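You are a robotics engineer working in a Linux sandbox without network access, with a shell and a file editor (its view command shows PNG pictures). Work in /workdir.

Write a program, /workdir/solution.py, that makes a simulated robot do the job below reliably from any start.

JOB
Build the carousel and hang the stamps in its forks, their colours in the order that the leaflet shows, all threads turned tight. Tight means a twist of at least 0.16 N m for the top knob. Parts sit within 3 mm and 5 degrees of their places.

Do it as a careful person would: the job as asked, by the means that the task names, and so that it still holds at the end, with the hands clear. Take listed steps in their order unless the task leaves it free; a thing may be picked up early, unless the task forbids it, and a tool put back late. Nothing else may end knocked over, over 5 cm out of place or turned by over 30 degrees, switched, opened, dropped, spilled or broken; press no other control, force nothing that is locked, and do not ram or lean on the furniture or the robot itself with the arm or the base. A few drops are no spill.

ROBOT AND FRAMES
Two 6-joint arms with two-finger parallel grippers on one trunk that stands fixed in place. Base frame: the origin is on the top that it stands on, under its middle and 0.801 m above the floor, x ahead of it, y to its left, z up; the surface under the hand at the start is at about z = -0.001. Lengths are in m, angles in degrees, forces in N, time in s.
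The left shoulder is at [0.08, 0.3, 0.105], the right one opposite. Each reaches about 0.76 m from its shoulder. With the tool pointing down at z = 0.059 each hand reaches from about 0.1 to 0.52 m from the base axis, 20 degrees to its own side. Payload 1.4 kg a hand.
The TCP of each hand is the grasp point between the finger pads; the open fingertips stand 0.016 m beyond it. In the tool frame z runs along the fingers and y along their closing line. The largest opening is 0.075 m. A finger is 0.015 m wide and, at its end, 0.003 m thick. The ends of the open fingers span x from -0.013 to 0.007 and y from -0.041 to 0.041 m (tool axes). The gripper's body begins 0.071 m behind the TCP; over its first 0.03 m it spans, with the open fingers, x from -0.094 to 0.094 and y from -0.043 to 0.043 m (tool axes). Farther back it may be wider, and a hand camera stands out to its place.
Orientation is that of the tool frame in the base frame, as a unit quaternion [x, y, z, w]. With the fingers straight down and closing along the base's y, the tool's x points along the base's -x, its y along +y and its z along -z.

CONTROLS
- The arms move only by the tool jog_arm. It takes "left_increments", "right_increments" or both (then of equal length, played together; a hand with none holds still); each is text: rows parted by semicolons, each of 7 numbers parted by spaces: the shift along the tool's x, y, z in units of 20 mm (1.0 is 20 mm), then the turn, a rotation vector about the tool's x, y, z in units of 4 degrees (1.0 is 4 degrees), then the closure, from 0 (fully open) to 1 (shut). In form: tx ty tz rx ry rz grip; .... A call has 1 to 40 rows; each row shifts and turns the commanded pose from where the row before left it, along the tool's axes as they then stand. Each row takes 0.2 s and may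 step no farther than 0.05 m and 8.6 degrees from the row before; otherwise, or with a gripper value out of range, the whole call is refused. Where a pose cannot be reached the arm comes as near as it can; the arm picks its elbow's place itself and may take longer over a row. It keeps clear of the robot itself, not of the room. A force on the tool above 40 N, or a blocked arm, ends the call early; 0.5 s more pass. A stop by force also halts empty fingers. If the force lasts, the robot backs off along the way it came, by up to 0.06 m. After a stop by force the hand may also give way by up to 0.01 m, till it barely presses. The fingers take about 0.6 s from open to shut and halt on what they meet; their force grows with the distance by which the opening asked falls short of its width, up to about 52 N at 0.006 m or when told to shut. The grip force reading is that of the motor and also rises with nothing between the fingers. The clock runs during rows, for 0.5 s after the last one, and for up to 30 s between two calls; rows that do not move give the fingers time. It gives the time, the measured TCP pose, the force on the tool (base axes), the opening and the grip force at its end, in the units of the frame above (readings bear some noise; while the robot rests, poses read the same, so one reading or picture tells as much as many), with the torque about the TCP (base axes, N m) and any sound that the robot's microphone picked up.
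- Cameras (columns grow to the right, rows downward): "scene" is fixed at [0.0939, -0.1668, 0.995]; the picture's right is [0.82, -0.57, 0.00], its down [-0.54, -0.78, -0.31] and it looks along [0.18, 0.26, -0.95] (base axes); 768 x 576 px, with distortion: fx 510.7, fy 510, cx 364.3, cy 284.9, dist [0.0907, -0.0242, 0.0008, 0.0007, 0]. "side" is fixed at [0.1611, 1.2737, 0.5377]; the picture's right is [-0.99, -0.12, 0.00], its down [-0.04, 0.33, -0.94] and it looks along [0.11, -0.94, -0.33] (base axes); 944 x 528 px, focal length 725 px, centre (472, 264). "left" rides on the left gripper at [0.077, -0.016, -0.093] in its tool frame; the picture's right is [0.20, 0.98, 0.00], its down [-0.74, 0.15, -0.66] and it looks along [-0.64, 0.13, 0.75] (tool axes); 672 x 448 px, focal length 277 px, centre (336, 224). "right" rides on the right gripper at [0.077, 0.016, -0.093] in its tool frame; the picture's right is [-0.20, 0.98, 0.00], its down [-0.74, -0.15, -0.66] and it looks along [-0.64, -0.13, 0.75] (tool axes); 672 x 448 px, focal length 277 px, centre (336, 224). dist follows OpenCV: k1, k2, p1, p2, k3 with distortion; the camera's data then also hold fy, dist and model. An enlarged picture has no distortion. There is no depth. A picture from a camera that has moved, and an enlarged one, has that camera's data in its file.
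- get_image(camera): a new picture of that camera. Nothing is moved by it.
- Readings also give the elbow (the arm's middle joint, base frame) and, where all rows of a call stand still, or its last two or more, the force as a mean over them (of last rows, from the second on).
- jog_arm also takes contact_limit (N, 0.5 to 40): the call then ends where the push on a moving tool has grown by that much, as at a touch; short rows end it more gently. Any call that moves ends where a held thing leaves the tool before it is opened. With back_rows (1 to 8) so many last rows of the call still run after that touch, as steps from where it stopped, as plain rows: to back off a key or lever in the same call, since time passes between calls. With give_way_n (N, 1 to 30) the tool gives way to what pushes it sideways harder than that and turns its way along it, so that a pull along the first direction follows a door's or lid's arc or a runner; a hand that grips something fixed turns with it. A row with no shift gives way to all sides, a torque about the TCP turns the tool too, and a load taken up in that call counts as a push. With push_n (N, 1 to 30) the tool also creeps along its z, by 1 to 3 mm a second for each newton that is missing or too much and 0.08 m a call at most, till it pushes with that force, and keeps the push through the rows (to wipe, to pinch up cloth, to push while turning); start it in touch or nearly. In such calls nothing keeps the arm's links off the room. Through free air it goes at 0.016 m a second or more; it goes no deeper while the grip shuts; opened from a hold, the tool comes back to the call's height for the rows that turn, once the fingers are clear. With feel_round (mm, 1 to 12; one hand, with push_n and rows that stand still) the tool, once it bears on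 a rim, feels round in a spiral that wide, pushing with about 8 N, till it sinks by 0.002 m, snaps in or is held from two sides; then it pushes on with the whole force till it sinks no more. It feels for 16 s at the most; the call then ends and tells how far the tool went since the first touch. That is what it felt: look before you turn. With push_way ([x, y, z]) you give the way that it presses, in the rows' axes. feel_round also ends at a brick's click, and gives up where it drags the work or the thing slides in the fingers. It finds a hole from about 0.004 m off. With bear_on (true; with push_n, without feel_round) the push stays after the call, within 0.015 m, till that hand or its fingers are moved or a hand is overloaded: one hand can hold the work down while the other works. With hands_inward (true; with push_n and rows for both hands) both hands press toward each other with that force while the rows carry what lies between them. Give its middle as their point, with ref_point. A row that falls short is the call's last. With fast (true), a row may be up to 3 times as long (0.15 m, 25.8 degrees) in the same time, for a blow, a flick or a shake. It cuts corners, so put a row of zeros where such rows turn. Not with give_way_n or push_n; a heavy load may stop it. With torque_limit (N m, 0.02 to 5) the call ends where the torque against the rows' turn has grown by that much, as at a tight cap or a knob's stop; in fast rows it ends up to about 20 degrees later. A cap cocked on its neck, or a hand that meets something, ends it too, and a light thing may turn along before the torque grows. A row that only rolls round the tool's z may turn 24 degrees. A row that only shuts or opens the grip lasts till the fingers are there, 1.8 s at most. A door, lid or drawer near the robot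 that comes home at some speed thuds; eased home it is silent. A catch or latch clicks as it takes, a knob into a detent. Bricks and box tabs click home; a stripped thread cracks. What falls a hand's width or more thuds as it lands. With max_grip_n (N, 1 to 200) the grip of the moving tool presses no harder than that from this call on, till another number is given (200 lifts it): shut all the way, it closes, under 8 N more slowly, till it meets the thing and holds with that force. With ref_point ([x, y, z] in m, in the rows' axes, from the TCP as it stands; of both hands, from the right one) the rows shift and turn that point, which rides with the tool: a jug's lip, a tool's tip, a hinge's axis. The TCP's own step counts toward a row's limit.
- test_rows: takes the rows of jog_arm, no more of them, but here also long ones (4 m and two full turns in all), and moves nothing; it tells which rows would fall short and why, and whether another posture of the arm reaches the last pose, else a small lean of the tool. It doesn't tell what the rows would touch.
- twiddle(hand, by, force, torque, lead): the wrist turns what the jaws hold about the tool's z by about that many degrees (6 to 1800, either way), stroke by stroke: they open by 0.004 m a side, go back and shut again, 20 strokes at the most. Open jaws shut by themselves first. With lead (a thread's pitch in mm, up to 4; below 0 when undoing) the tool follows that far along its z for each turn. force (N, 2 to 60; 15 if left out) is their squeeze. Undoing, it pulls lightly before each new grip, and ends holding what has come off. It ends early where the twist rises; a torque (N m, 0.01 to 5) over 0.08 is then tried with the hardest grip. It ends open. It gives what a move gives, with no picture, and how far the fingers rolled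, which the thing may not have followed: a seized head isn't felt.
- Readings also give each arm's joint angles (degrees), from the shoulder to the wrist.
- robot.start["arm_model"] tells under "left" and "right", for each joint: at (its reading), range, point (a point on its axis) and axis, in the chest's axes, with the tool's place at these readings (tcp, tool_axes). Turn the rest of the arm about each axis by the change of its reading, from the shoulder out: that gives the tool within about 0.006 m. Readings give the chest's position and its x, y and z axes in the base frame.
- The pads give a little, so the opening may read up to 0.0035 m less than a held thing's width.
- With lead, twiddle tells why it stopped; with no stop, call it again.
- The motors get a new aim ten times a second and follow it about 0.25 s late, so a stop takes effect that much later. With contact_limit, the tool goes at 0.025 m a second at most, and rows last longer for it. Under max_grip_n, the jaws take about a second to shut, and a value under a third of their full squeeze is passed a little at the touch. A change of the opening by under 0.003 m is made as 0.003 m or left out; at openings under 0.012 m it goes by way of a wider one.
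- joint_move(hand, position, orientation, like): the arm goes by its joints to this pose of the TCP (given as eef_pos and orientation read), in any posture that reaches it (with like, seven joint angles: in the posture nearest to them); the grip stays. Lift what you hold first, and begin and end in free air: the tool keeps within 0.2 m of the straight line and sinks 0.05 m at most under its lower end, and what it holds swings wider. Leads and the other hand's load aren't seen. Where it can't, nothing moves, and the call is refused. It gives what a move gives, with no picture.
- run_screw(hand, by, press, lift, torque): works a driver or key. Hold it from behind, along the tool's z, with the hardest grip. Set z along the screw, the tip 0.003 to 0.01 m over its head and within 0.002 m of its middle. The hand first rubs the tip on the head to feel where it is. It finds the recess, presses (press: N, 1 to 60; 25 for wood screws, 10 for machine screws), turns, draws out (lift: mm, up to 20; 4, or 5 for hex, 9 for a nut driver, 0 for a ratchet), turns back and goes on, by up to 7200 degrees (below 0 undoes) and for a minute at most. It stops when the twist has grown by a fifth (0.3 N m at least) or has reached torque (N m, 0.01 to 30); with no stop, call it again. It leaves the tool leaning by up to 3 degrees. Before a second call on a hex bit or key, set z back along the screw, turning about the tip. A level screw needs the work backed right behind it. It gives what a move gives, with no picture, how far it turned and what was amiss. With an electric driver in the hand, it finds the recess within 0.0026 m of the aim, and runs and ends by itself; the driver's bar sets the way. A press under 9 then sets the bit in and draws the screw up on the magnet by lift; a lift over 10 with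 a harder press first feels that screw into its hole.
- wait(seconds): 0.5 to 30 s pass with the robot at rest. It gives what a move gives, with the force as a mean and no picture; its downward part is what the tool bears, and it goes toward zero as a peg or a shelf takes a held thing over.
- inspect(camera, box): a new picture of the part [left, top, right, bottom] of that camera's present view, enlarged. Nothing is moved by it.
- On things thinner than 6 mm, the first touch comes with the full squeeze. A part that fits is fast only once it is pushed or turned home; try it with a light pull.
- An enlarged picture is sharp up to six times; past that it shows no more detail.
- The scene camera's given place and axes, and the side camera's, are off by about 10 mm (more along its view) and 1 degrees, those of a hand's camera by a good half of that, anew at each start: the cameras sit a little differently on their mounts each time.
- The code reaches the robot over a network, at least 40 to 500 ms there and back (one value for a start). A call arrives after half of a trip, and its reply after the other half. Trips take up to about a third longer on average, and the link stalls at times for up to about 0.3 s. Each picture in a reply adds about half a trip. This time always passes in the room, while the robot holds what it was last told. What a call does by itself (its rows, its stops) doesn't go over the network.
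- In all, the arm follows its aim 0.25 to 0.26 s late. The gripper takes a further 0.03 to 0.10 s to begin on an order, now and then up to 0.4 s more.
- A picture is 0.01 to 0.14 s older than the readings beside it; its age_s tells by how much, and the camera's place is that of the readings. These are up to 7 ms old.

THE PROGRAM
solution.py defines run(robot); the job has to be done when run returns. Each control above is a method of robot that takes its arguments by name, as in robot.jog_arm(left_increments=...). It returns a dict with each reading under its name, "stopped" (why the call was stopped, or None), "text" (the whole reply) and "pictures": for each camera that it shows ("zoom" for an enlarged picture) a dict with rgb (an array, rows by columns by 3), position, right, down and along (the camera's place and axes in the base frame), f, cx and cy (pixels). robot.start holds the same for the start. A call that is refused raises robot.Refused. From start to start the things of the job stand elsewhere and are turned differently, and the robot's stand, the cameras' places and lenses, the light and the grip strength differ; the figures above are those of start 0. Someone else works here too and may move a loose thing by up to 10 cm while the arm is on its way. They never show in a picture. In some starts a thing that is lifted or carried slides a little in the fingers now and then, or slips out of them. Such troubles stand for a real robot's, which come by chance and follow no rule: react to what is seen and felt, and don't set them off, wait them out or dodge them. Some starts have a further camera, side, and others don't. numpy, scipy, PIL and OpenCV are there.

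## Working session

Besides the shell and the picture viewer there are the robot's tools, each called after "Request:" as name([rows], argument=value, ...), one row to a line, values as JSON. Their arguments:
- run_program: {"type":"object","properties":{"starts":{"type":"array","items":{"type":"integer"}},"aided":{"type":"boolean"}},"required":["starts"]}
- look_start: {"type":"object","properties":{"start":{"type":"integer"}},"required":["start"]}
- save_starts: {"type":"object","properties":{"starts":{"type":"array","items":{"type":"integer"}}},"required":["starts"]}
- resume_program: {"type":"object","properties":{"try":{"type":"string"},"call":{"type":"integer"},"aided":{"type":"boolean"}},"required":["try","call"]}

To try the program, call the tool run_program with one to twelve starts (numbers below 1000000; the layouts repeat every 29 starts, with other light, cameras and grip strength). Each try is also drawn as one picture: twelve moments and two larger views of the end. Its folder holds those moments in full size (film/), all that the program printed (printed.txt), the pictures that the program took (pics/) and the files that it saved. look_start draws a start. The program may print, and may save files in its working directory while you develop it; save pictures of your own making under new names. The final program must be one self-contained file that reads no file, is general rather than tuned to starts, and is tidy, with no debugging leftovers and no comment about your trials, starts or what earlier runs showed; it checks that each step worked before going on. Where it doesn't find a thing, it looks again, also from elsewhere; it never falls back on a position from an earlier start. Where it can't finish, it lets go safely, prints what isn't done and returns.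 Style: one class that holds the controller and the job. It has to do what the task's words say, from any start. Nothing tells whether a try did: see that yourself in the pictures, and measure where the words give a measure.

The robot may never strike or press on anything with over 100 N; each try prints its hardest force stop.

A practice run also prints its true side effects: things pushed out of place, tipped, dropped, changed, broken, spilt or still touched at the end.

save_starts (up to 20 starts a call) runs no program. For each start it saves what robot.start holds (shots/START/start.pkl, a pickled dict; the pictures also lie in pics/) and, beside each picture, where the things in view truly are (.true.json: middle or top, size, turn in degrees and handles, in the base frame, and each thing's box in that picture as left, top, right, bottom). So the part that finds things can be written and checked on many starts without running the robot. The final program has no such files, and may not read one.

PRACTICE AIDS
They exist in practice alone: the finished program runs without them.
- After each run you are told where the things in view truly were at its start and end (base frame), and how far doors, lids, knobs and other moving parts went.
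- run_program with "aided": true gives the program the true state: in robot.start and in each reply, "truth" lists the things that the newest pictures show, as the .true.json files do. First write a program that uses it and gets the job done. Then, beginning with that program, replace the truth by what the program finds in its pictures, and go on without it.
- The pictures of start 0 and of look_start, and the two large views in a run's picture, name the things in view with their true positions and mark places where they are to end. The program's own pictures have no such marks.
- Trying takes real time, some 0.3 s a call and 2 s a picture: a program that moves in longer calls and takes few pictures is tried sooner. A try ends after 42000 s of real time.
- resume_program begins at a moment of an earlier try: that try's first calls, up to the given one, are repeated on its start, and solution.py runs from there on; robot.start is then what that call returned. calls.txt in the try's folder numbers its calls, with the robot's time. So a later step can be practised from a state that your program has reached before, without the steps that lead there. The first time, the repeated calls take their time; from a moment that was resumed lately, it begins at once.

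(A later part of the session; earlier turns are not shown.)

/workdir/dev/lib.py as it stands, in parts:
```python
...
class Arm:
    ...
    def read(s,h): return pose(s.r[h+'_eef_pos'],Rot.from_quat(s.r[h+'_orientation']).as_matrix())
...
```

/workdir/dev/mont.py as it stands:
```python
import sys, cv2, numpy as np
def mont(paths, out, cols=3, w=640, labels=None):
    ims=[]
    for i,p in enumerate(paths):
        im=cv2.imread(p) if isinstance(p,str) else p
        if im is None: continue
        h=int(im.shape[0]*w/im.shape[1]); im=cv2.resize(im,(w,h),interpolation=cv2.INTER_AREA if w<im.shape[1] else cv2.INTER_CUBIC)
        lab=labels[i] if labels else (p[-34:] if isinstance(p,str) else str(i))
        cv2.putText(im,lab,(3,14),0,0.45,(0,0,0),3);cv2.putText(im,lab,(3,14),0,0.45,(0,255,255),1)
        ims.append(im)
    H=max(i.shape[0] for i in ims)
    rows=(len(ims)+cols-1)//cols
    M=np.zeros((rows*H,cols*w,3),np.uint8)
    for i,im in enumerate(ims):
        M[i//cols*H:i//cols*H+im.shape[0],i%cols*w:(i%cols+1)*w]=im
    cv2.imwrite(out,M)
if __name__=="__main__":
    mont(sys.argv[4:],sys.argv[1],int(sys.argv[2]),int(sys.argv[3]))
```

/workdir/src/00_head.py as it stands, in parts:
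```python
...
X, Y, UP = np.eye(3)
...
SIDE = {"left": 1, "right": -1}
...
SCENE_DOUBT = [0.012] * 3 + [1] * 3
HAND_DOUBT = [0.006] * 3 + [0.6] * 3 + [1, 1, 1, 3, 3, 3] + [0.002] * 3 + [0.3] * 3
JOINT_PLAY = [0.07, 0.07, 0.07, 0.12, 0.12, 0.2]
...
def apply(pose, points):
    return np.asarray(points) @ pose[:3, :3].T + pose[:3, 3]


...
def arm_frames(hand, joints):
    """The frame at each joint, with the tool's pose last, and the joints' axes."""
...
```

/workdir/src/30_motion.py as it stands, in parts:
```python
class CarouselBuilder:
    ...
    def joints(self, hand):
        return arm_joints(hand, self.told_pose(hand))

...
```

Request:
run_program(starts=[0,5,8], aided=true)

```text
start 0: the program ran to its end; ended at 159 s after 114 calls; force stops 0; side effects: none; picture: runs/007_start0/film.png
truly, at the start (base frame, m): carousel foot middle [0.381, 0.091, 0.102], turned 78.0 degrees; spacer tube middle [0.21, -0.082, 0.041], turned -9.0 degrees; large wheel middle [0.338, -0.091, 0.016], turned -101.0 degrees; office stamp middle [0.386, 0.31, 0.041], turned -101.0 degrees; office stamp middle [0.455, 0.359, 0.041], turned 15.0 degrees; office stamp middle [0.413, 0.451, 0.041], turned -101.0 degrees; office stamp middle [0.372, 0.477, 0.041], turned 75.0 degrees; office stamp middle [0.338, 0.337, 0.041], turned 78.0 degrees; office stamp middle [0.372, 0.239, 0.041], turned -101.0 degrees; spacer tube middle [0.229, -0.22, 0.041], turned -63.0 degrees; small wheel middle [0.337, -0.251, 0.016], turned -101.0 degrees; office stamp middle [0.404, 0.384, 0.041], turned -59.0 degrees; office stamp middle [0.333, 0.393, 0.041], turned -101.0 degrees; office stamp middle [0.435, 0.223, 0.041], turned -4.0 degrees; office stamp middle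 [0.443, 0.311, 0.041], turned -128.0 degrees; top knob middle [0.231, 0.126, 0.015], turned 153.0 degrees
truly, at the end (base frame, m): carousel foot middle [0.381, 0.091, 0.102], turned 78.0 degrees; spacer tube middle [0.21, -0.082, 0.041], turned -9.0 degrees; large wheel middle [0.338, -0.091, 0.016], turned -101.0 degrees; office stamp middle [0.386, 0.31, 0.041], turned -101.0 degrees; office stamp middle [0.455, 0.359, 0.041], turned 15.0 degrees; office stamp middle [0.413, 0.451, 0.041], turned -101.0 degrees; office stamp middle [0.372, 0.477, 0.041], turned 75.0 degrees; office stamp middle [0.338, 0.337, 0.041], turned 78.0 degrees; office stamp middle [0.372, 0.239, 0.041], turned -101.0 degrees; spacer tube middle [0.229, -0.22, 0.041], turned -63.0 degrees; small wheel middle [0.337, -0.251, 0.016], turned -101.0 degrees; office stamp middle [0.404, 0.384, 0.041], turned -59.0 degrees; office stamp middle [0.333, 0.393, 0.041], turned -101.0 degrees; office stamp middle [0.435, 0.223, 0.041], turned -4.0 degrees; office stamp middle [0.443, 0.311, 0.041], turned -128.0 degrees; top knob middle [0.231, 0.126, 0.015], turned 153.0 degrees

start 5: the program ran to its end; ended at 150 s after 115 calls; force stops 0; side effects: none; picture: runs/007_start5/film.png
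truly, at the start (base frame, m): carousel foot middle [0.273, 0.163, 0.101], turned -161.0 degrees; spacer tube middle [0.1, -0.177, 0.032], turned -93.0 degrees; large wheel middle [0.265, -0.027, 0.015], turned -90.0 degrees; office stamp middle [0.238, 0.398, 0.04], turned 165.0 degrees; office stamp middle [0.301, 0.444, 0.04], turned -90.0 degrees; office stamp middle [0.233, 0.516, 0.04], turned -90.0 degrees; office stamp middle [0.185, 0.513, 0.04], turned 22.0 degrees; office stamp middle [0.165, 0.372, 0.04], turned -90.0 degrees; office stamp middle [0.233, 0.3, 0.04], turned -90.0 degrees; spacer tube middle [0.201, -0.182, 0.04], turned -99.0 degrees; small wheel middle [0.294, -0.185, 0.015], turned -90.0 degrees; office stamp middle [0.301, 0.516, 0.04], turned -90.0 degrees; office stamp middle [0.165, 0.444, 0.04], turned -90.0 degrees; office stamp middle [0.165, 0.3, 0.04], turned -90.0 degrees; office stamp middle [0.233, 0.444, 0.04], turned -90.0 degrees; top knob middle [0.05, -0.156, 0.011], turned 72.0 degrees
truly, at the end (base frame, m): carousel foot middle [0.273, 0.163, 0.101], turned -161.0 degrees; spacer tube middle [0.1, -0.177, 0.032], turned -93.0 degrees; large wheel middle [0.265, -0.027, 0.015], turned -90.0 degrees; office stamp middle [0.238, 0.398, 0.04], turned 165.0 degrees; office stamp middle [0.301, 0.444, 0.04], turned -90.0 degrees; office stamp middle [0.233, 0.516, 0.04], turned -90.0 degrees; office stamp middle [0.185, 0.513, 0.04], turned 22.0 degrees; office stamp middle [0.165, 0.372, 0.04], turned -90.0 degrees; office stamp middle [0.233, 0.3, 0.04], turned -90.0 degrees; spacer tube middle [0.201, -0.182, 0.04], turned -99.0 degrees; small wheel middle [0.294, -0.185, 0.015], turned -90.0 degrees; office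 stamp middle [0.301, 0.516, 0.04], turned -90.0 degrees; office stamp middle [0.165, 0.444, 0.04], turned -90.0 degrees; office stamp middle [0.165, 0.3, 0.04], turned -90.0 degrees; office stamp middle [0.233, 0.444, 0.04], turned -90.0 degrees; top knob middle [0.05, -0.156, 0.011], turned 72.0 degrees

start 8: the program ran to its end; ended at 149 s after 116 calls; force stops 0; side effects: none; picture: runs/007_start8/film.png
truly, at the start (base frame, m): carousel foot middle [0.306, -0.026, 0.096], turned -96.0 degrees; spacer tube middle [0.139, -0.358, 0.001], turned 96.0 degrees; large wheel middle [0.319, -0.211, 0.01], turned -94.0 degrees; office stamp middle [0.346, 0.212, 0.035], turned -14.0 degrees; office stamp middle [0.388, 0.259, 0.035], turned -94.0 degrees; office stamp middle [0.33, 0.308, 0.035], turned -180.0 degrees; office stamp middle [0.263, 0.351, 0.035], turned -160.0 degrees; office stamp middle [0.259, 0.214, 0.035], turned 128.0 degrees; office stamp middle [0.401, 0.108, 0.035], turned 153.0 degrees; spacer tube middle [0.213, -0.394, 0.035], turned 122.0 degrees; small wheel middle [0.364, -0.394, 0.01], turned -14.0 degrees; office stamp middle [0.391, 0.309, 0.035], turned -28.0 degrees; office stamp middle [0.262, 0.283, 0.035], turned 98.0 degrees; office stamp middle [0.243, 0.125, 0.035], turned -94.0 degrees; office stamp middle [0.32, 0.264, 0.035], turned -94.0 degrees; top knob middle [0.197, -0.162, 0.017], turned 30.0 degrees
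truly, at the end (base frame, m): carousel foot middle [0.306, -0.026, 0.096], turned -96.0 degrees; spacer tube middle [0.139, -0.358, 0.001], turned 96.0 degrees; large wheel middle [0.319, -0.211, 0.01], turned -94.0 degrees; office stamp middle [0.346, 0.212, 0.035], turned -14.0 degrees; office stamp middle [0.388, 0.259, 0.035], turned -94.0 degrees; office stamp middle [0.33, 0.308, 0.035], turned -180.0 degrees; office stamp middle [0.263, 0.351, 0.035], turned -160.0 degrees; office stamp middle [0.259, 0.214, 0.035], turned 128.0 degrees; office stamp middle [0.401, 0.108, 0.035], turned 153.0 degrees; spacer tube middle [0.213, -0.394, 0.035], turned 122.0 degrees; small wheel middle [0.364, -0.394, 0.01], turned -14.0 degrees; office stamp middle [0.391, 0.309, 0.035], turned -28.0 degrees; office stamp middle [0.262, 0.283, 0.035], turned 98.0 degrees; office stamp middle [0.243, 0.125, 0.035], turned -94.0 degrees; office stamp middle [0.32, 0.264, 0.035], turned -94.0 degrees; top knob middle [0.197, -0.162, 0.017], turned 30.0 degrees
```

```bash
cd /workdir && for d in $(ls -d runs/* | tail -3); do echo $d; cat $d/log.txt | cut -c1-230; done; du -sh $d/*
```

```text
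runs/007_start0
[13 t10 c1] find foot True (array([366.61,  87.87,  99.5 ]), 0)
[85 t128 c18] left [-1.35  0.51 -0.39  3.95  1.2   1.89] [ 4.24 -3.59  2.17 -0.29 -0.29 -0.19] [ 2.61 -1.52 -8.67 -0.03 -0.98  0.12]
[85 t128 c18] right [ 1.65  0.39 -0.71 -0.84  0.6  -1.2 ] [ 0.91 -0.46 -7.67 -0.31 -0.23 -0.32] [-2.73  1.71 -5.15  0.15 -0.75  0.15]
[85 t128 c18] 4666 [ 0  0  0  0  0  1  1  1  8  9 12 39 74 74 54  7  7]
[87 t128 c19] {'large wheel': ['red', 'orange', 'yellow', 'green', 'blue', 'black'], 'small wheel': ['white', 'purple', 'teal', 'pink']}
[98 t128 c19] find foot True (array([372.91, 100.03, 103.47]), 0)
[99 t128 c19] find red stamp True (array([372.28, 320.16,  36.18]), 0)
[100 t128 c20] find orange stamp True (array([439.82, 372.08,  35.99]), 0)
[101 t128 c20] find yellow stamp True (array([396.17, 463.06,  35.43]), 0)
[102 t128 c21] find green stamp True (array([353.51, 487.61,  36.7 ]), 1)
[103 t128 c21] find blue stamp True (array([324.2 , 347.29,  34.57]), 0)
[104 t128 c21] find black stamp True (array([360.75, 249.42,  35.01]), 0)
[105 t128 c22] find white stamp True (array([387.9 , 395.99,  36.24]), 0)
[106 t128 c22] find purple stamp True (array([316.71, 401.89,  37.02]), 0)
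[107 t128 c22] find teal stamp True (array([424.32, 235.62,  35.67]), 1)
[108 t128 c23] find pink stamp True (array([429.22, 322.83,  38.17]), 0)
[109 t128 c23] find large wheel True (array([335.26, -82.33,  13.23]), 0)
[110 t128 c24] find small wheel True (array([ 339.2 , -242.18,   13.12]), 0)
[111 t128 c25] find tube True (array([207.31, -77.12,  39.02]), 0)
[112 t128 c25] find tube True (array([ 229.99, -214.83,   38.85]), 0)
[113 t128 c26] find knob True (array([222.83, 131.77,  12.2 ]), 0)
[114 t159 c26] MARK survey
runs/007_start5
[13 t10 c1] find foot True (array([287.3 , 146.4 , 116.99]), 0)
[84 t118 c20] left [-0.48  0.21 -0.39  1.11 -1.39  1.54] [-3.67 -1.59  2.24 -0.12 -0.64 -0.31] [ 0.97  3.16 -4.97  0.27 -0.68  0.04]
[84 t118 c20] right [-0.13  0.05 -1.24  1.25 -2.04  0.67] [ 3.28  6.    2.37  0.42 -0.28  0.61] [-0.46 -3.89 -8.15 -0.36 -0.47 -0.01]
[84 t118 c20] 5899 [  0   0   0   0   3   3   4   2  16  13  50  69 129 157 121  59  19]
[86 t118 c20] {'large wheel': ['red', 'orange', 'yellow', 'green', 'blue', 'black'], 'small wheel': ['white', 'purple', 'teal', 'pink']}
[99 t136 c21] find foot True (array([269.31, 164.69, 103.06]), 0)
[100 t136 c21] find red stamp True (array([234.67, 401.21,  36.25]), 0)
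[101 t136 c21] find orange stamp True (array([297.51, 447.01,  37.13]), 0)
[102 t136 c22] find yellow stamp True (array([229.26, 519.35,  36.48]), 0)
[103 t136 c22] find green stamp True (array([180.93, 515.76,  37.07]), 0)
[104 t136 c22] find blue stamp True (array([161.66, 375.43,  34.64]), 0)
[105 t136 c23] find black stamp True (array([230.27, 303.22,  34.88]), 0)
[106 t136 c24] find white stamp True (array([296.57, 517.62,  39.82]), 0)
[107 t136 c24] find purple stamp True (array([161.19, 446.35,  37.11]), 0)
[108 t136 c24] find teal stamp True (array([162.05, 303.09,  34.62]), 0)
[109 t136 c25] find pink stamp True (array([229.29, 446.63,  37.59]), 0)
[110 t136 c25] find large wheel True (array([262.62, -26.02,  13.36]), 0)
[111 t136 c26] find small wheel True (array([ 291.97, -183.4 ,   12.66]), 0)
[112 t136 c27] find tube True (array([  97.16, -176.07,   36.98]), 0)
[113 t136 c27] find tube True (array([ 198.69, -180.85,   38.4 ]), 0)
[114 t136 c27] find knob True (array([  47.56, -155.17,    9.07]), 71)
[115 t150 c27] MARK survey
runs/007_start8
[13 t11 c1] find foot True (array([305.07, -23.74, 102.41]), 0)
[84 t120 c19] left [ 0.74  0.33 -0.01 -3.33  1.74  1.66] [ 5.69  2.12 -5.7  -0.05  0.32  0.26] [-0.28 -0.59  3.82 -0.21 -0.95 -0.07]
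[84 t120 c19] right [ 0.18  0.66 -0.74 -2.28  1.14 -1.48] [ 4.89 -1.36 -7.41  0.05 -0.45  0.1 ] [-0.28  0.51  2.54  0.17 -0.97  0.02]
[84 t120 c19] 7059 [ 0  0  0  2  3  3  2  5 14 14 23 45 86 60 45 18 14]
[87 t120 c19] {'large wheel': ['red', 'orange', 'yellow', 'green', 'blue', 'black'], 'small wheel': ['white', 'purple', 'teal', 'pink']}
[98 t120 c19] find foot True (array([317.74, -28.4 , 103.83]), 0)
[99 t120 c20] find red stamp True (array([358.19, 211.56,  37.09]), 1)
[100 t120 c20] find orange stamp True (array([400.62, 259.2 ,  36.67]), 1)
[101 t120 c21] find yellow stamp True (array([342.83, 308.9 ,  35.4 ]), 0)
[102 t120 c21] find green stamp True (array([276.37, 351.13,  36.51]), 1)
[103 t120 c21] find blue stamp True (array([271.79, 214.78,  34.55]), 0)
[104 t120 c22] find black stamp True (array([413.07, 107.42,  36.78]), 1)
[105 t120 c23] find white stamp True (array([403.72, 307.83,  39.43]), 0)
[106 t120 c23] find purple stamp True (array([274.65, 282.75,  36.57]), 0)
[107 t120 c23] find teal stamp True (array([254.7 , 124.05,  37.57]), 0)
[108 t120 c24] find pink stamp True (array([332.44, 262.69,  39.67]), 0)
[109 t120 c24] find large wheel True (array([ 329.63, -212.93,   16.92]), 0)
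[110 t120 c25] find small wheel True (array([ 374.33, -396.59,   14.12]), 0)
[111 t120 c25] find tube True (array([ 222.66, -394.96,   39.65]), 0)
[114 t120 c28] find tube False False
[115 t120 c28] find knob True (array([ 207.37, -162.21,   16.02]), 0)
[116 t149 c28] MARK survey
4.0K	runs/007_start8/calls.txt
3.1M	runs/007_start8/film
1.4M	runs/007_start8/film.png
8.0K	runs/007_start8/joints.txt
4.0K	runs/007_start8/log.txt
4.6M	runs/007_start8/mark_survey.pkl
42M	runs/007_start8/pics
0	runs/007_start8/printed.txt
32K	runs/007_start8/replies.txt
64K	runs/007_start8/solution.py
8.5M	runs/007_start8/views
```

```bash
cd /workdir && sed -i 's/\[1, 1, 1, 3, 3, 3\] + \[0.002\] \* 3/[1, 1, 1, 3, 3, 3] + [0.004] * 3/' src/00_head.py && cat > dev/lag.py <<'E'
exec(open('/workdir/dev/off.py').read())
for d in sys.argv[1:]:
    D=np.loadtxt(d+'/joints.txt')
    for h,s in SIDE.items():
        A=D[(D[:,1]==s)&(D[:,2]==1)];aim,q,prev=A[:,3:9],A[:,9:15],A[:,21:27];lag=aim-q;mv=aim-prev;out=[]
        for j in range(6):
            g=np.abs(mv[:,j])>2;F=[arm_frames(h,x) for x in q[g]]
            tau=np.array([a[j]@np.cross(apply(f[-1],[-.04,0,-.12])-f[j,:3,3],-UP) for f,a in F])
            M=np.c_[np.ones(g.sum()),np.sign(mv[g,j]),tau];c=np.linalg.lstsq(M,lag[g,j],rcond=1e-2)[0];out.append('J%d %s %.2f'%(j+1,c,np.std(M@c-lag[g,j])))
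        print(d[-3:],h,len(A),' '.join(out))
E
python3 dev/lag.py runs/007*; tail -2 runs/007_start0/replies.txt | cut -c1-900
```

```text
rt0 left 16 J1 [ 0.14 -0.01  0.  ] 0.21 J2 [-0.41  0.05  1.82] 0.22 J3 [-1.56  0.18  5.79] 0.30 J4 [ 0.34  0.16 -7.4 ] 0.30 J5 [ 0.1   0.29 -4.25] 0.23 J6 [ 0.07  0.45 -0.  ] 0.31
rt0 right 17 J1 [-0.02  0.1   0.  ] 0.19 J2 [ 0.18  0.09 -0.55] 0.15 J3 [-0.04  0.04  0.23] 0.28 J4 [-0.11  0.14  0.76] 0.21 J5 [-0.02  0.41 -1.26] 0.17 J6 [ 0.09  0.43 -0.  ] 0.31
rt5 left 18 J1 [-0.08  0.16  0.  ] 0.38 J2 [-0.29  0.15  1.22] 0.19 J3 [-2.28  0.19  8.07] 0.30 J4 [-0.19  0.37 -0.4 ] 0.38 J5 [0.04 0.22 4.81] 0.19 J6 [ 0.03  0.47 -0.  ] 0.57
rt5 right 17 J1 [0.15 0.2  0.  ] 0.24 J2 [ 0.1   0.03 -0.64] 0.17 J3 [-0.15  0.05  0.76] 0.30 J4 [-0.19  0.32  1.76] 0.21 J5 [ 0.19  0.32 -1.5 ] 0.23 J6 [ 0.13  0.4  -0.  ] 0.23
rt8 left 16 J1 [-0.06 -0.01  0.  ] 0.19 J2 [-0.21  0.06  1.16] 0.11 J3 [-0.71  0.08  2.54] 0.18 J4 [ 0.    0.23 -1.43] 0.15 J5 [-0.01  0.35 -2.17] 0.21 J6 [-0.06  0.33 -0.  ] 0.19
rt8 right 16 J1 [-0.13  0.11  0.  ] 0.17 J2 [-0.1   0.03  0.75] 0.16 J3 [-0.94  0.1   2.51] 0.14 J4 [0.15 0.24 1.34] 0.27 J5 [-0.1   0.27  0.05] 0.20 J6 [-0.08  0.31 -0.  ] 0.25
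85 jog_arm {'right_increments': 2} time_s: 127.8 | left_eef_pos: [-0.1284, 0.5703, 0.2226] | left_orientation: [0.861, -0.445, -0.217, -0.112] | left_contact_force: [0.3, 1.0, 1.3] | left_torque: [0.07, 0.03, -0.03] | left_width: 0.075 | left_grasp_force: 0.1 | left_joint angles: [-124.8, -0.6, 0.0, 84.5, 67.9, 90.2, 0.4] | left_elbow: [0.0499, 0.314, 0.369] | right_eef_pos: [-0.13, -0.5694, 0.22] | right_orientation: [0.861, 0.446, -0.217, 0.109] | right_contact_force: [2.3, 2.8, -4.0] | right_torque: [-0.02, 0.05, -0.07] | right_width: 0.075 | right_grasp_force: 0.1 | right_joint angles: [-125.0, -0.6, 0.0, 85.0, 67.5, 90.4, 0.2] | right_elbow: [0.0502, -0.3141, 0.3691] | right joints allow a turn about the tool's z of: [120.0, -120.0] | chest position: [0.0, 0.0, 0.105] | chest axes: [[1.0, 0.0, 0.0], [0.0, 1.0, 0.0], [0.0, 0.0, 1.0]]
114 wait {'seconds': 0.5} time_s: 159.1 | left_eef_pos: [-0.1284, 0.5703, 0.2225] | left_orientation: [0.861, -0.445, -0.217, -0.112] | left_contact_force: [0.8, -0.3, -0.1] | left_mean force: [0.38, -0.2, 0.88] | left_torque: [0.07, -0.02, 0.04] | left_width: 0.075 | left_grasp_force: 0.1 | left_joint angles: [-124.8, -0.6, 0.0, 84.5, 67.9, 90.2, 0.4] | left_elbow: [0.0499, 0.314, 0.369] | right_eef_pos: [-0.1301, -0.5693, 0.2201] | right_orientation: [0.862, 0.446, -0.217, 0.109] | right_contact_force: [2.4, 3.0, -3.3] | right_mean force: [2.21, 3.15, -3.36] | right_torque: [-0.03, 0.06, -0.05] | right_width: 0.075 | right_grasp_force: 0.0 | right_joint angles: [-125.0, -0.6, 0.0, 85.0, 67.5, 90.4, 0.2] | right_elbow: [0.0502, -0.3141, 0.3691] | chest position: [0.0, 0.0, 0.105] | chest axes: [[1.0, 0.0, 0.0], [0.0, 1.0, 0.0], [0.0, 0.0, 1.0]]
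```

```bash
cd /workdir && ls && wc -l src/*.py dev/*.py && cat dev/build.sh && cat src/00_head.py
```

```text
__pycache__
dev
pics
runs
shots
solution.py
src
start0
  201 src/00_head.py
  150 src/10_shapes.py
  150 src/20_vision.py
  240 src/22_search.py
  128 src/25_calib.py
  193 src/30_motion.py
  152 src/40_sense.py
   29 dev/align.py
   78 dev/caltest.py
   34 dev/dims.py
   34 dev/e1.py
   21 dev/e2.py
   31 dev/e3.py
   14 dev/e4.py
   41 dev/fiterr.py
   57 dev/harness.py
   10 dev/lag.py
   96 dev/lib.py
   18 dev/mont.py
   20 dev/off.py
   22 dev/rect.py
   21 dev/regress.py
   77 dev/sfm.py
   14 dev/summ.py
   22 dev/tsurvey.py
 1853 total
#!/bin/bash
# usage: build.sh [experiment.py]
cd /workdir
if [ -z "$1" ]; then cat src/*.py > solution.py; else cat src/*.py dev/harness.py "$@" > solution.py; fi
python3 -m py_compile solution.py && wc -l solution.py
"""Build the stamp carousel and hang the stamps in the order that the leaflet shows.

The program calibrates its cameras and arms against each other, finds the parts
with the scene camera, reads the leaflet and then takes the leaflet's steps in
order. Every grasp and every fit is guided and checked by matching the parts'
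outlines in the pictures of the two hand cameras.

Lengths are in metres and angles in degrees; the shapes are drawn in millimetres.
A pose is a 4 x 4 matrix in the base frame.
"""
from functools import lru_cache, partial
from itertools import combinations, product
from types import SimpleNamespace as Record

import cv2
import numpy as np
from numpy.linalg import inv, norm
from scipy.optimize import linear_sum_assignment
from scipy.sparse.csgraph import dijkstra
from scipy.spatial import ConvexHull, cKDTree
from scipy.spatial.distance import cdist
from scipy.spatial.transform import Rotation

MM = 0.001
X, Y, UP = np.eye(3)

# The robot.
SIDE = {"left": 1, "right": -1}
OTHER = {"left": "right", "right": "left"}
JOINT_RANGE = np.array([[-148, 148], [-88, 118], [28, 175], [-88, 88], [2, 178], [-118, 118]])
UPPER_ARM, FOREARM, FOREARM_BEND, WRIST = 0.264, 0.2523, 13.76, 0.0741
TOOL_SIDE, TOOL_LENGTH = 0.044, 0.1663
FULL_OPENING = 0.075
FINGERTIPS = np.array([0.002, 0, 0.012])
SCENE_DOUBT = [0.012] * 3 + [1] * 3
HAND_DOUBT = [0.006] * 3 + [0.6] * 3 + [1, 1, 1, 3, 3, 3] + [0.004] * 3 + [0.3] * 3
JOINT_PLAY = [0.07, 0.07, 0.07, 0.12, 0.12, 0.2]
VIEW_DOUBT = [0.0015] * 3 + [0.25] * 3
PARKING = (125, 80)
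WAYPOINTS = ((0.2, 0.2, 25), (0.24, 0.3, 48), (0.3, 0.34, 62))

# The kit.
BOARD, PEGS = 0.008, 0.026
BOSS, ROD_TOP = 0.022, 0.207
TUBE, HUB, PLATE = 0.068, 0.018, 0.0026
UNDER_HEAD = 0.0484
PITCH = 0.00125
FORKS = {"large wheel": 6, "small wheel": 4}
FORK_RADIUS = {"large wheel": 0.072, "small wheel": 0.041}
STAMP_PAINTS = {"red": (165, 56, 48), "orange": (205, 112, 48), "yellow": (208, 172, 56),
                "green": (70, 122, 72), "blue": (60, 90, 142), "black": (48, 45, 43),
                "white": (212, 204, 198), "purple": (100, 72, 124), "teal": (62, 130, 130),
                "pink": (210, 142, 152)}
PAINTS = {**STAMP_PAINTS, "bottle green": (45, 62, 48), "steel": (140, 138, 138),
          "bore": (40, 33, 26)}
GREYS = ("black", "white", "steel")
WOOD, PAPER = (180, 150, 112), (215, 212, 196)

# For each kind of thing: the turn after which it looks the same, the height and radius of the
# spot by which it is first noticed, and the ways in which it lies when it has fallen over.
KINDS = {
    "foot": Record(period=0, spot=0.012, radius=0.05, sure=0.6, falls=[]),
    "tube": Record(period=0, spot=0.065, radius=0.008, sure=0.55, falls=[(X, 90)]),
    "knob": Record(period=0, spot=0.022, radius=0.015, sure=0.62, falls=[(X, 71), (X, 90), (X, 180)]),
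    "large wheel": Record(period=60, spot=0.009, radius=0.045, sure=0.55, falls=[(X, 180)]),
    "small wheel": Record(period=90, spot=0.009, radius=0.045, sure=0.55, falls=[(X, 180)]),
    "large stamp": Record(period=180, spot=0.057, radius=0.012, sure=0.5, falls=[(X, 88), (Y, 100)]),
    "small stamp": Record(period=180, spot=0.057, radius=0.012, sure=0.5, falls=[(X, 88), (Y, 92.5)]),
}

# The pictures.
FAINT_EDGE = 0.025
DIRECTIONS = 12
RESTING = [0.006] * 3 + [0.7, 0.7, 6]


# ---------------------------------------------------------------------- poses

def unit(v):
    v = np.asarray(v, float)
    return v / np.maximum(norm(v, axis=-1, keepdims=True), 1e-12)


def wrap(angle, period=360):
    return (angle + period / 2) % period - period / 2


def bearing(v):
    return np.degrees(np.arctan2(v[1], v[0]))


def heading(angle):
    return np.array([np.cos(np.radians(angle)), np.sin(np.radians(angle)), 0])


def shift(v):
    pose = np.eye(4)
    pose[:3, 3] = v
    return pose


def turn(axis, angle, about=(0, 0, 0)):
    """A turn about an axis through a point."""
    pose = np.eye(4)
    pose[:3, :3] = cv2.Rodrigues(unit(axis) * np.radians(angle))[0]
    pose[:3, 3] = about - pose[:3, :3] @ about
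    return pose


def apply(pose, points):
    return np.asarray(points) @ pose[:3, :3].T + pose[:3, 3]


def nudge(pose, step):
    """The pose shifted by step[:3] and turned on the spot by the rotation vector step[3:]."""
    return shift(step[:3]) @ turn(step[3:], norm(step[3:]), pose[:3, 3]) @ pose


def offset(pose, goal):
    """The step by which nudge takes the pose to the goal."""
    spin = Rotation.from_matrix(goal[:3, :3] @ pose[:3, :3].T).as_rotvec(degrees=True)
    return np.r_[goal[:3, 3] - pose[:3, 3], spin]


def leverage(arm):
    """The matrix that turns a small step of a body into that of a point so far from it."""
    matrix = np.eye(6)
    matrix[:3, 3:] = np.radians(np.cross(np.eye(3), arm)).T
    return matrix


def lean(pose):
    return np.degrees(np.arccos(np.clip(pose[2, 2], -1, 1)))


def upright(pose):
    """The pose turned by the shortest way till its z points up."""
    return turn(np.cross(pose[:3, 2], UP), lean(pose), pose[:3, 3]) @ pose


def tool_pose(point, facing, tilt, roll=0):
    """The tool at a point, facing a bearing, its fingers raised by tilt from straight down."""
    return shift(point) @ turn(UP, facing) @ turn(Y, 180 - tilt) @ turn(UP, roll)


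# ----------------------------------------------------------------- kinematics

def arm_base(hand):
    return np.array([0.06, 0.3 * SIDE[hand], 0.105])


def arm_frames(hand, joints):
    """The frame at each joint, with the tool's pose last, and the joints' axes."""
    side, pose, frames, axes = SIDE[hand], shift(arm_base(hand)), [], []
    links = [(-side * UP, 0.02 * X), (Y, UPPER_ARM * UP),
             (Y, apply(turn(Y, -FOREARM_BEND), FOREARM * UP)), (Y, WRIST * UP),
             (-side * X, 0 * X), (-side * UP, TOOL_SIDE * X + TOOL_LENGTH * UP)]
    for (axis, link), angle in zip(links, joints - np.array([0, 0, 0, 0, 90, 0])):
        pose = pose @ turn(axis, angle)
        frames.append(pose)
        axes.append(pose[:3, :3] @ axis)
        pose = pose @ shift(link)
    return np.array(frames + [pose]), np.array(axes)


def arm_joints(hand, pose):
    """The six joint angles that bring the tool to a pose."""
    side, (across, _, along, place) = SIDE[hand], pose[:3].T
    wrist = place - TOOL_SIDE * across - TOOL_LENGTH * along - arm_base(hand)
    out, left = heading(bearing(wrist)), heading(bearing(wrist) + 90)
    pitch = np.arctan2(along @ out, -along[2])
    yaw = np.arcsin(np.clip(along @ left, -1, 1))
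    reach = wrist @ out - 0.02 - WRIST * np.sin(pitch)
    height = wrist[2] + WRIST * np.cos(pitch)
    fold = (reach ** 2 + height ** 2 - UPPER_ARM ** 2 - FOREARM ** 2) / (2 * UPPER_ARM * FOREARM)
    bend = np.arccos(np.clip(fold, -1, 1))
    shoulder = np.arctan2(reach, height) - np.arctan2(FOREARM * np.sin(bend),
                                                      UPPER_ARM + FOREARM * np.cos(bend))
    elbow = bend + np.radians(FOREARM_BEND)
    back = -out * np.cos(pitch) - UP * np.sin(pitch)
    roll = np.arctan2(-back @ pose[:3, 1], back @ across)
    return np.degrees([-side * np.radians(bearing(wrist)), shoulder, elbow,
                       np.pi - pitch - shoulder - elbow, np.pi / 2 + side * yaw, -side * roll])


def joint_margin(joints):
    return min((joints - JOINT_RANGE[:, 0]).min(), (JOINT_RANGE[:, 1] - joints).min())




def posture(hand, outward, reach, height, tilt):
    """The joints with the arm swung outward by an angle and the tool so far out, up and tilted."""
    way = outward * SIDE[hand]
    place = arm_base(hand) * (1, 1, 0) + reach * heading(way) + height * UP
    return arm_joints(hand, tool_pose(place, way, tilt))


def travel(start, end):
    """About how far the hand moves from one posture to another."""
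    return norm(np.radians(end - start) * (0.35, 0.4, 0.35, 0.25, 0.17, 0.12))
```

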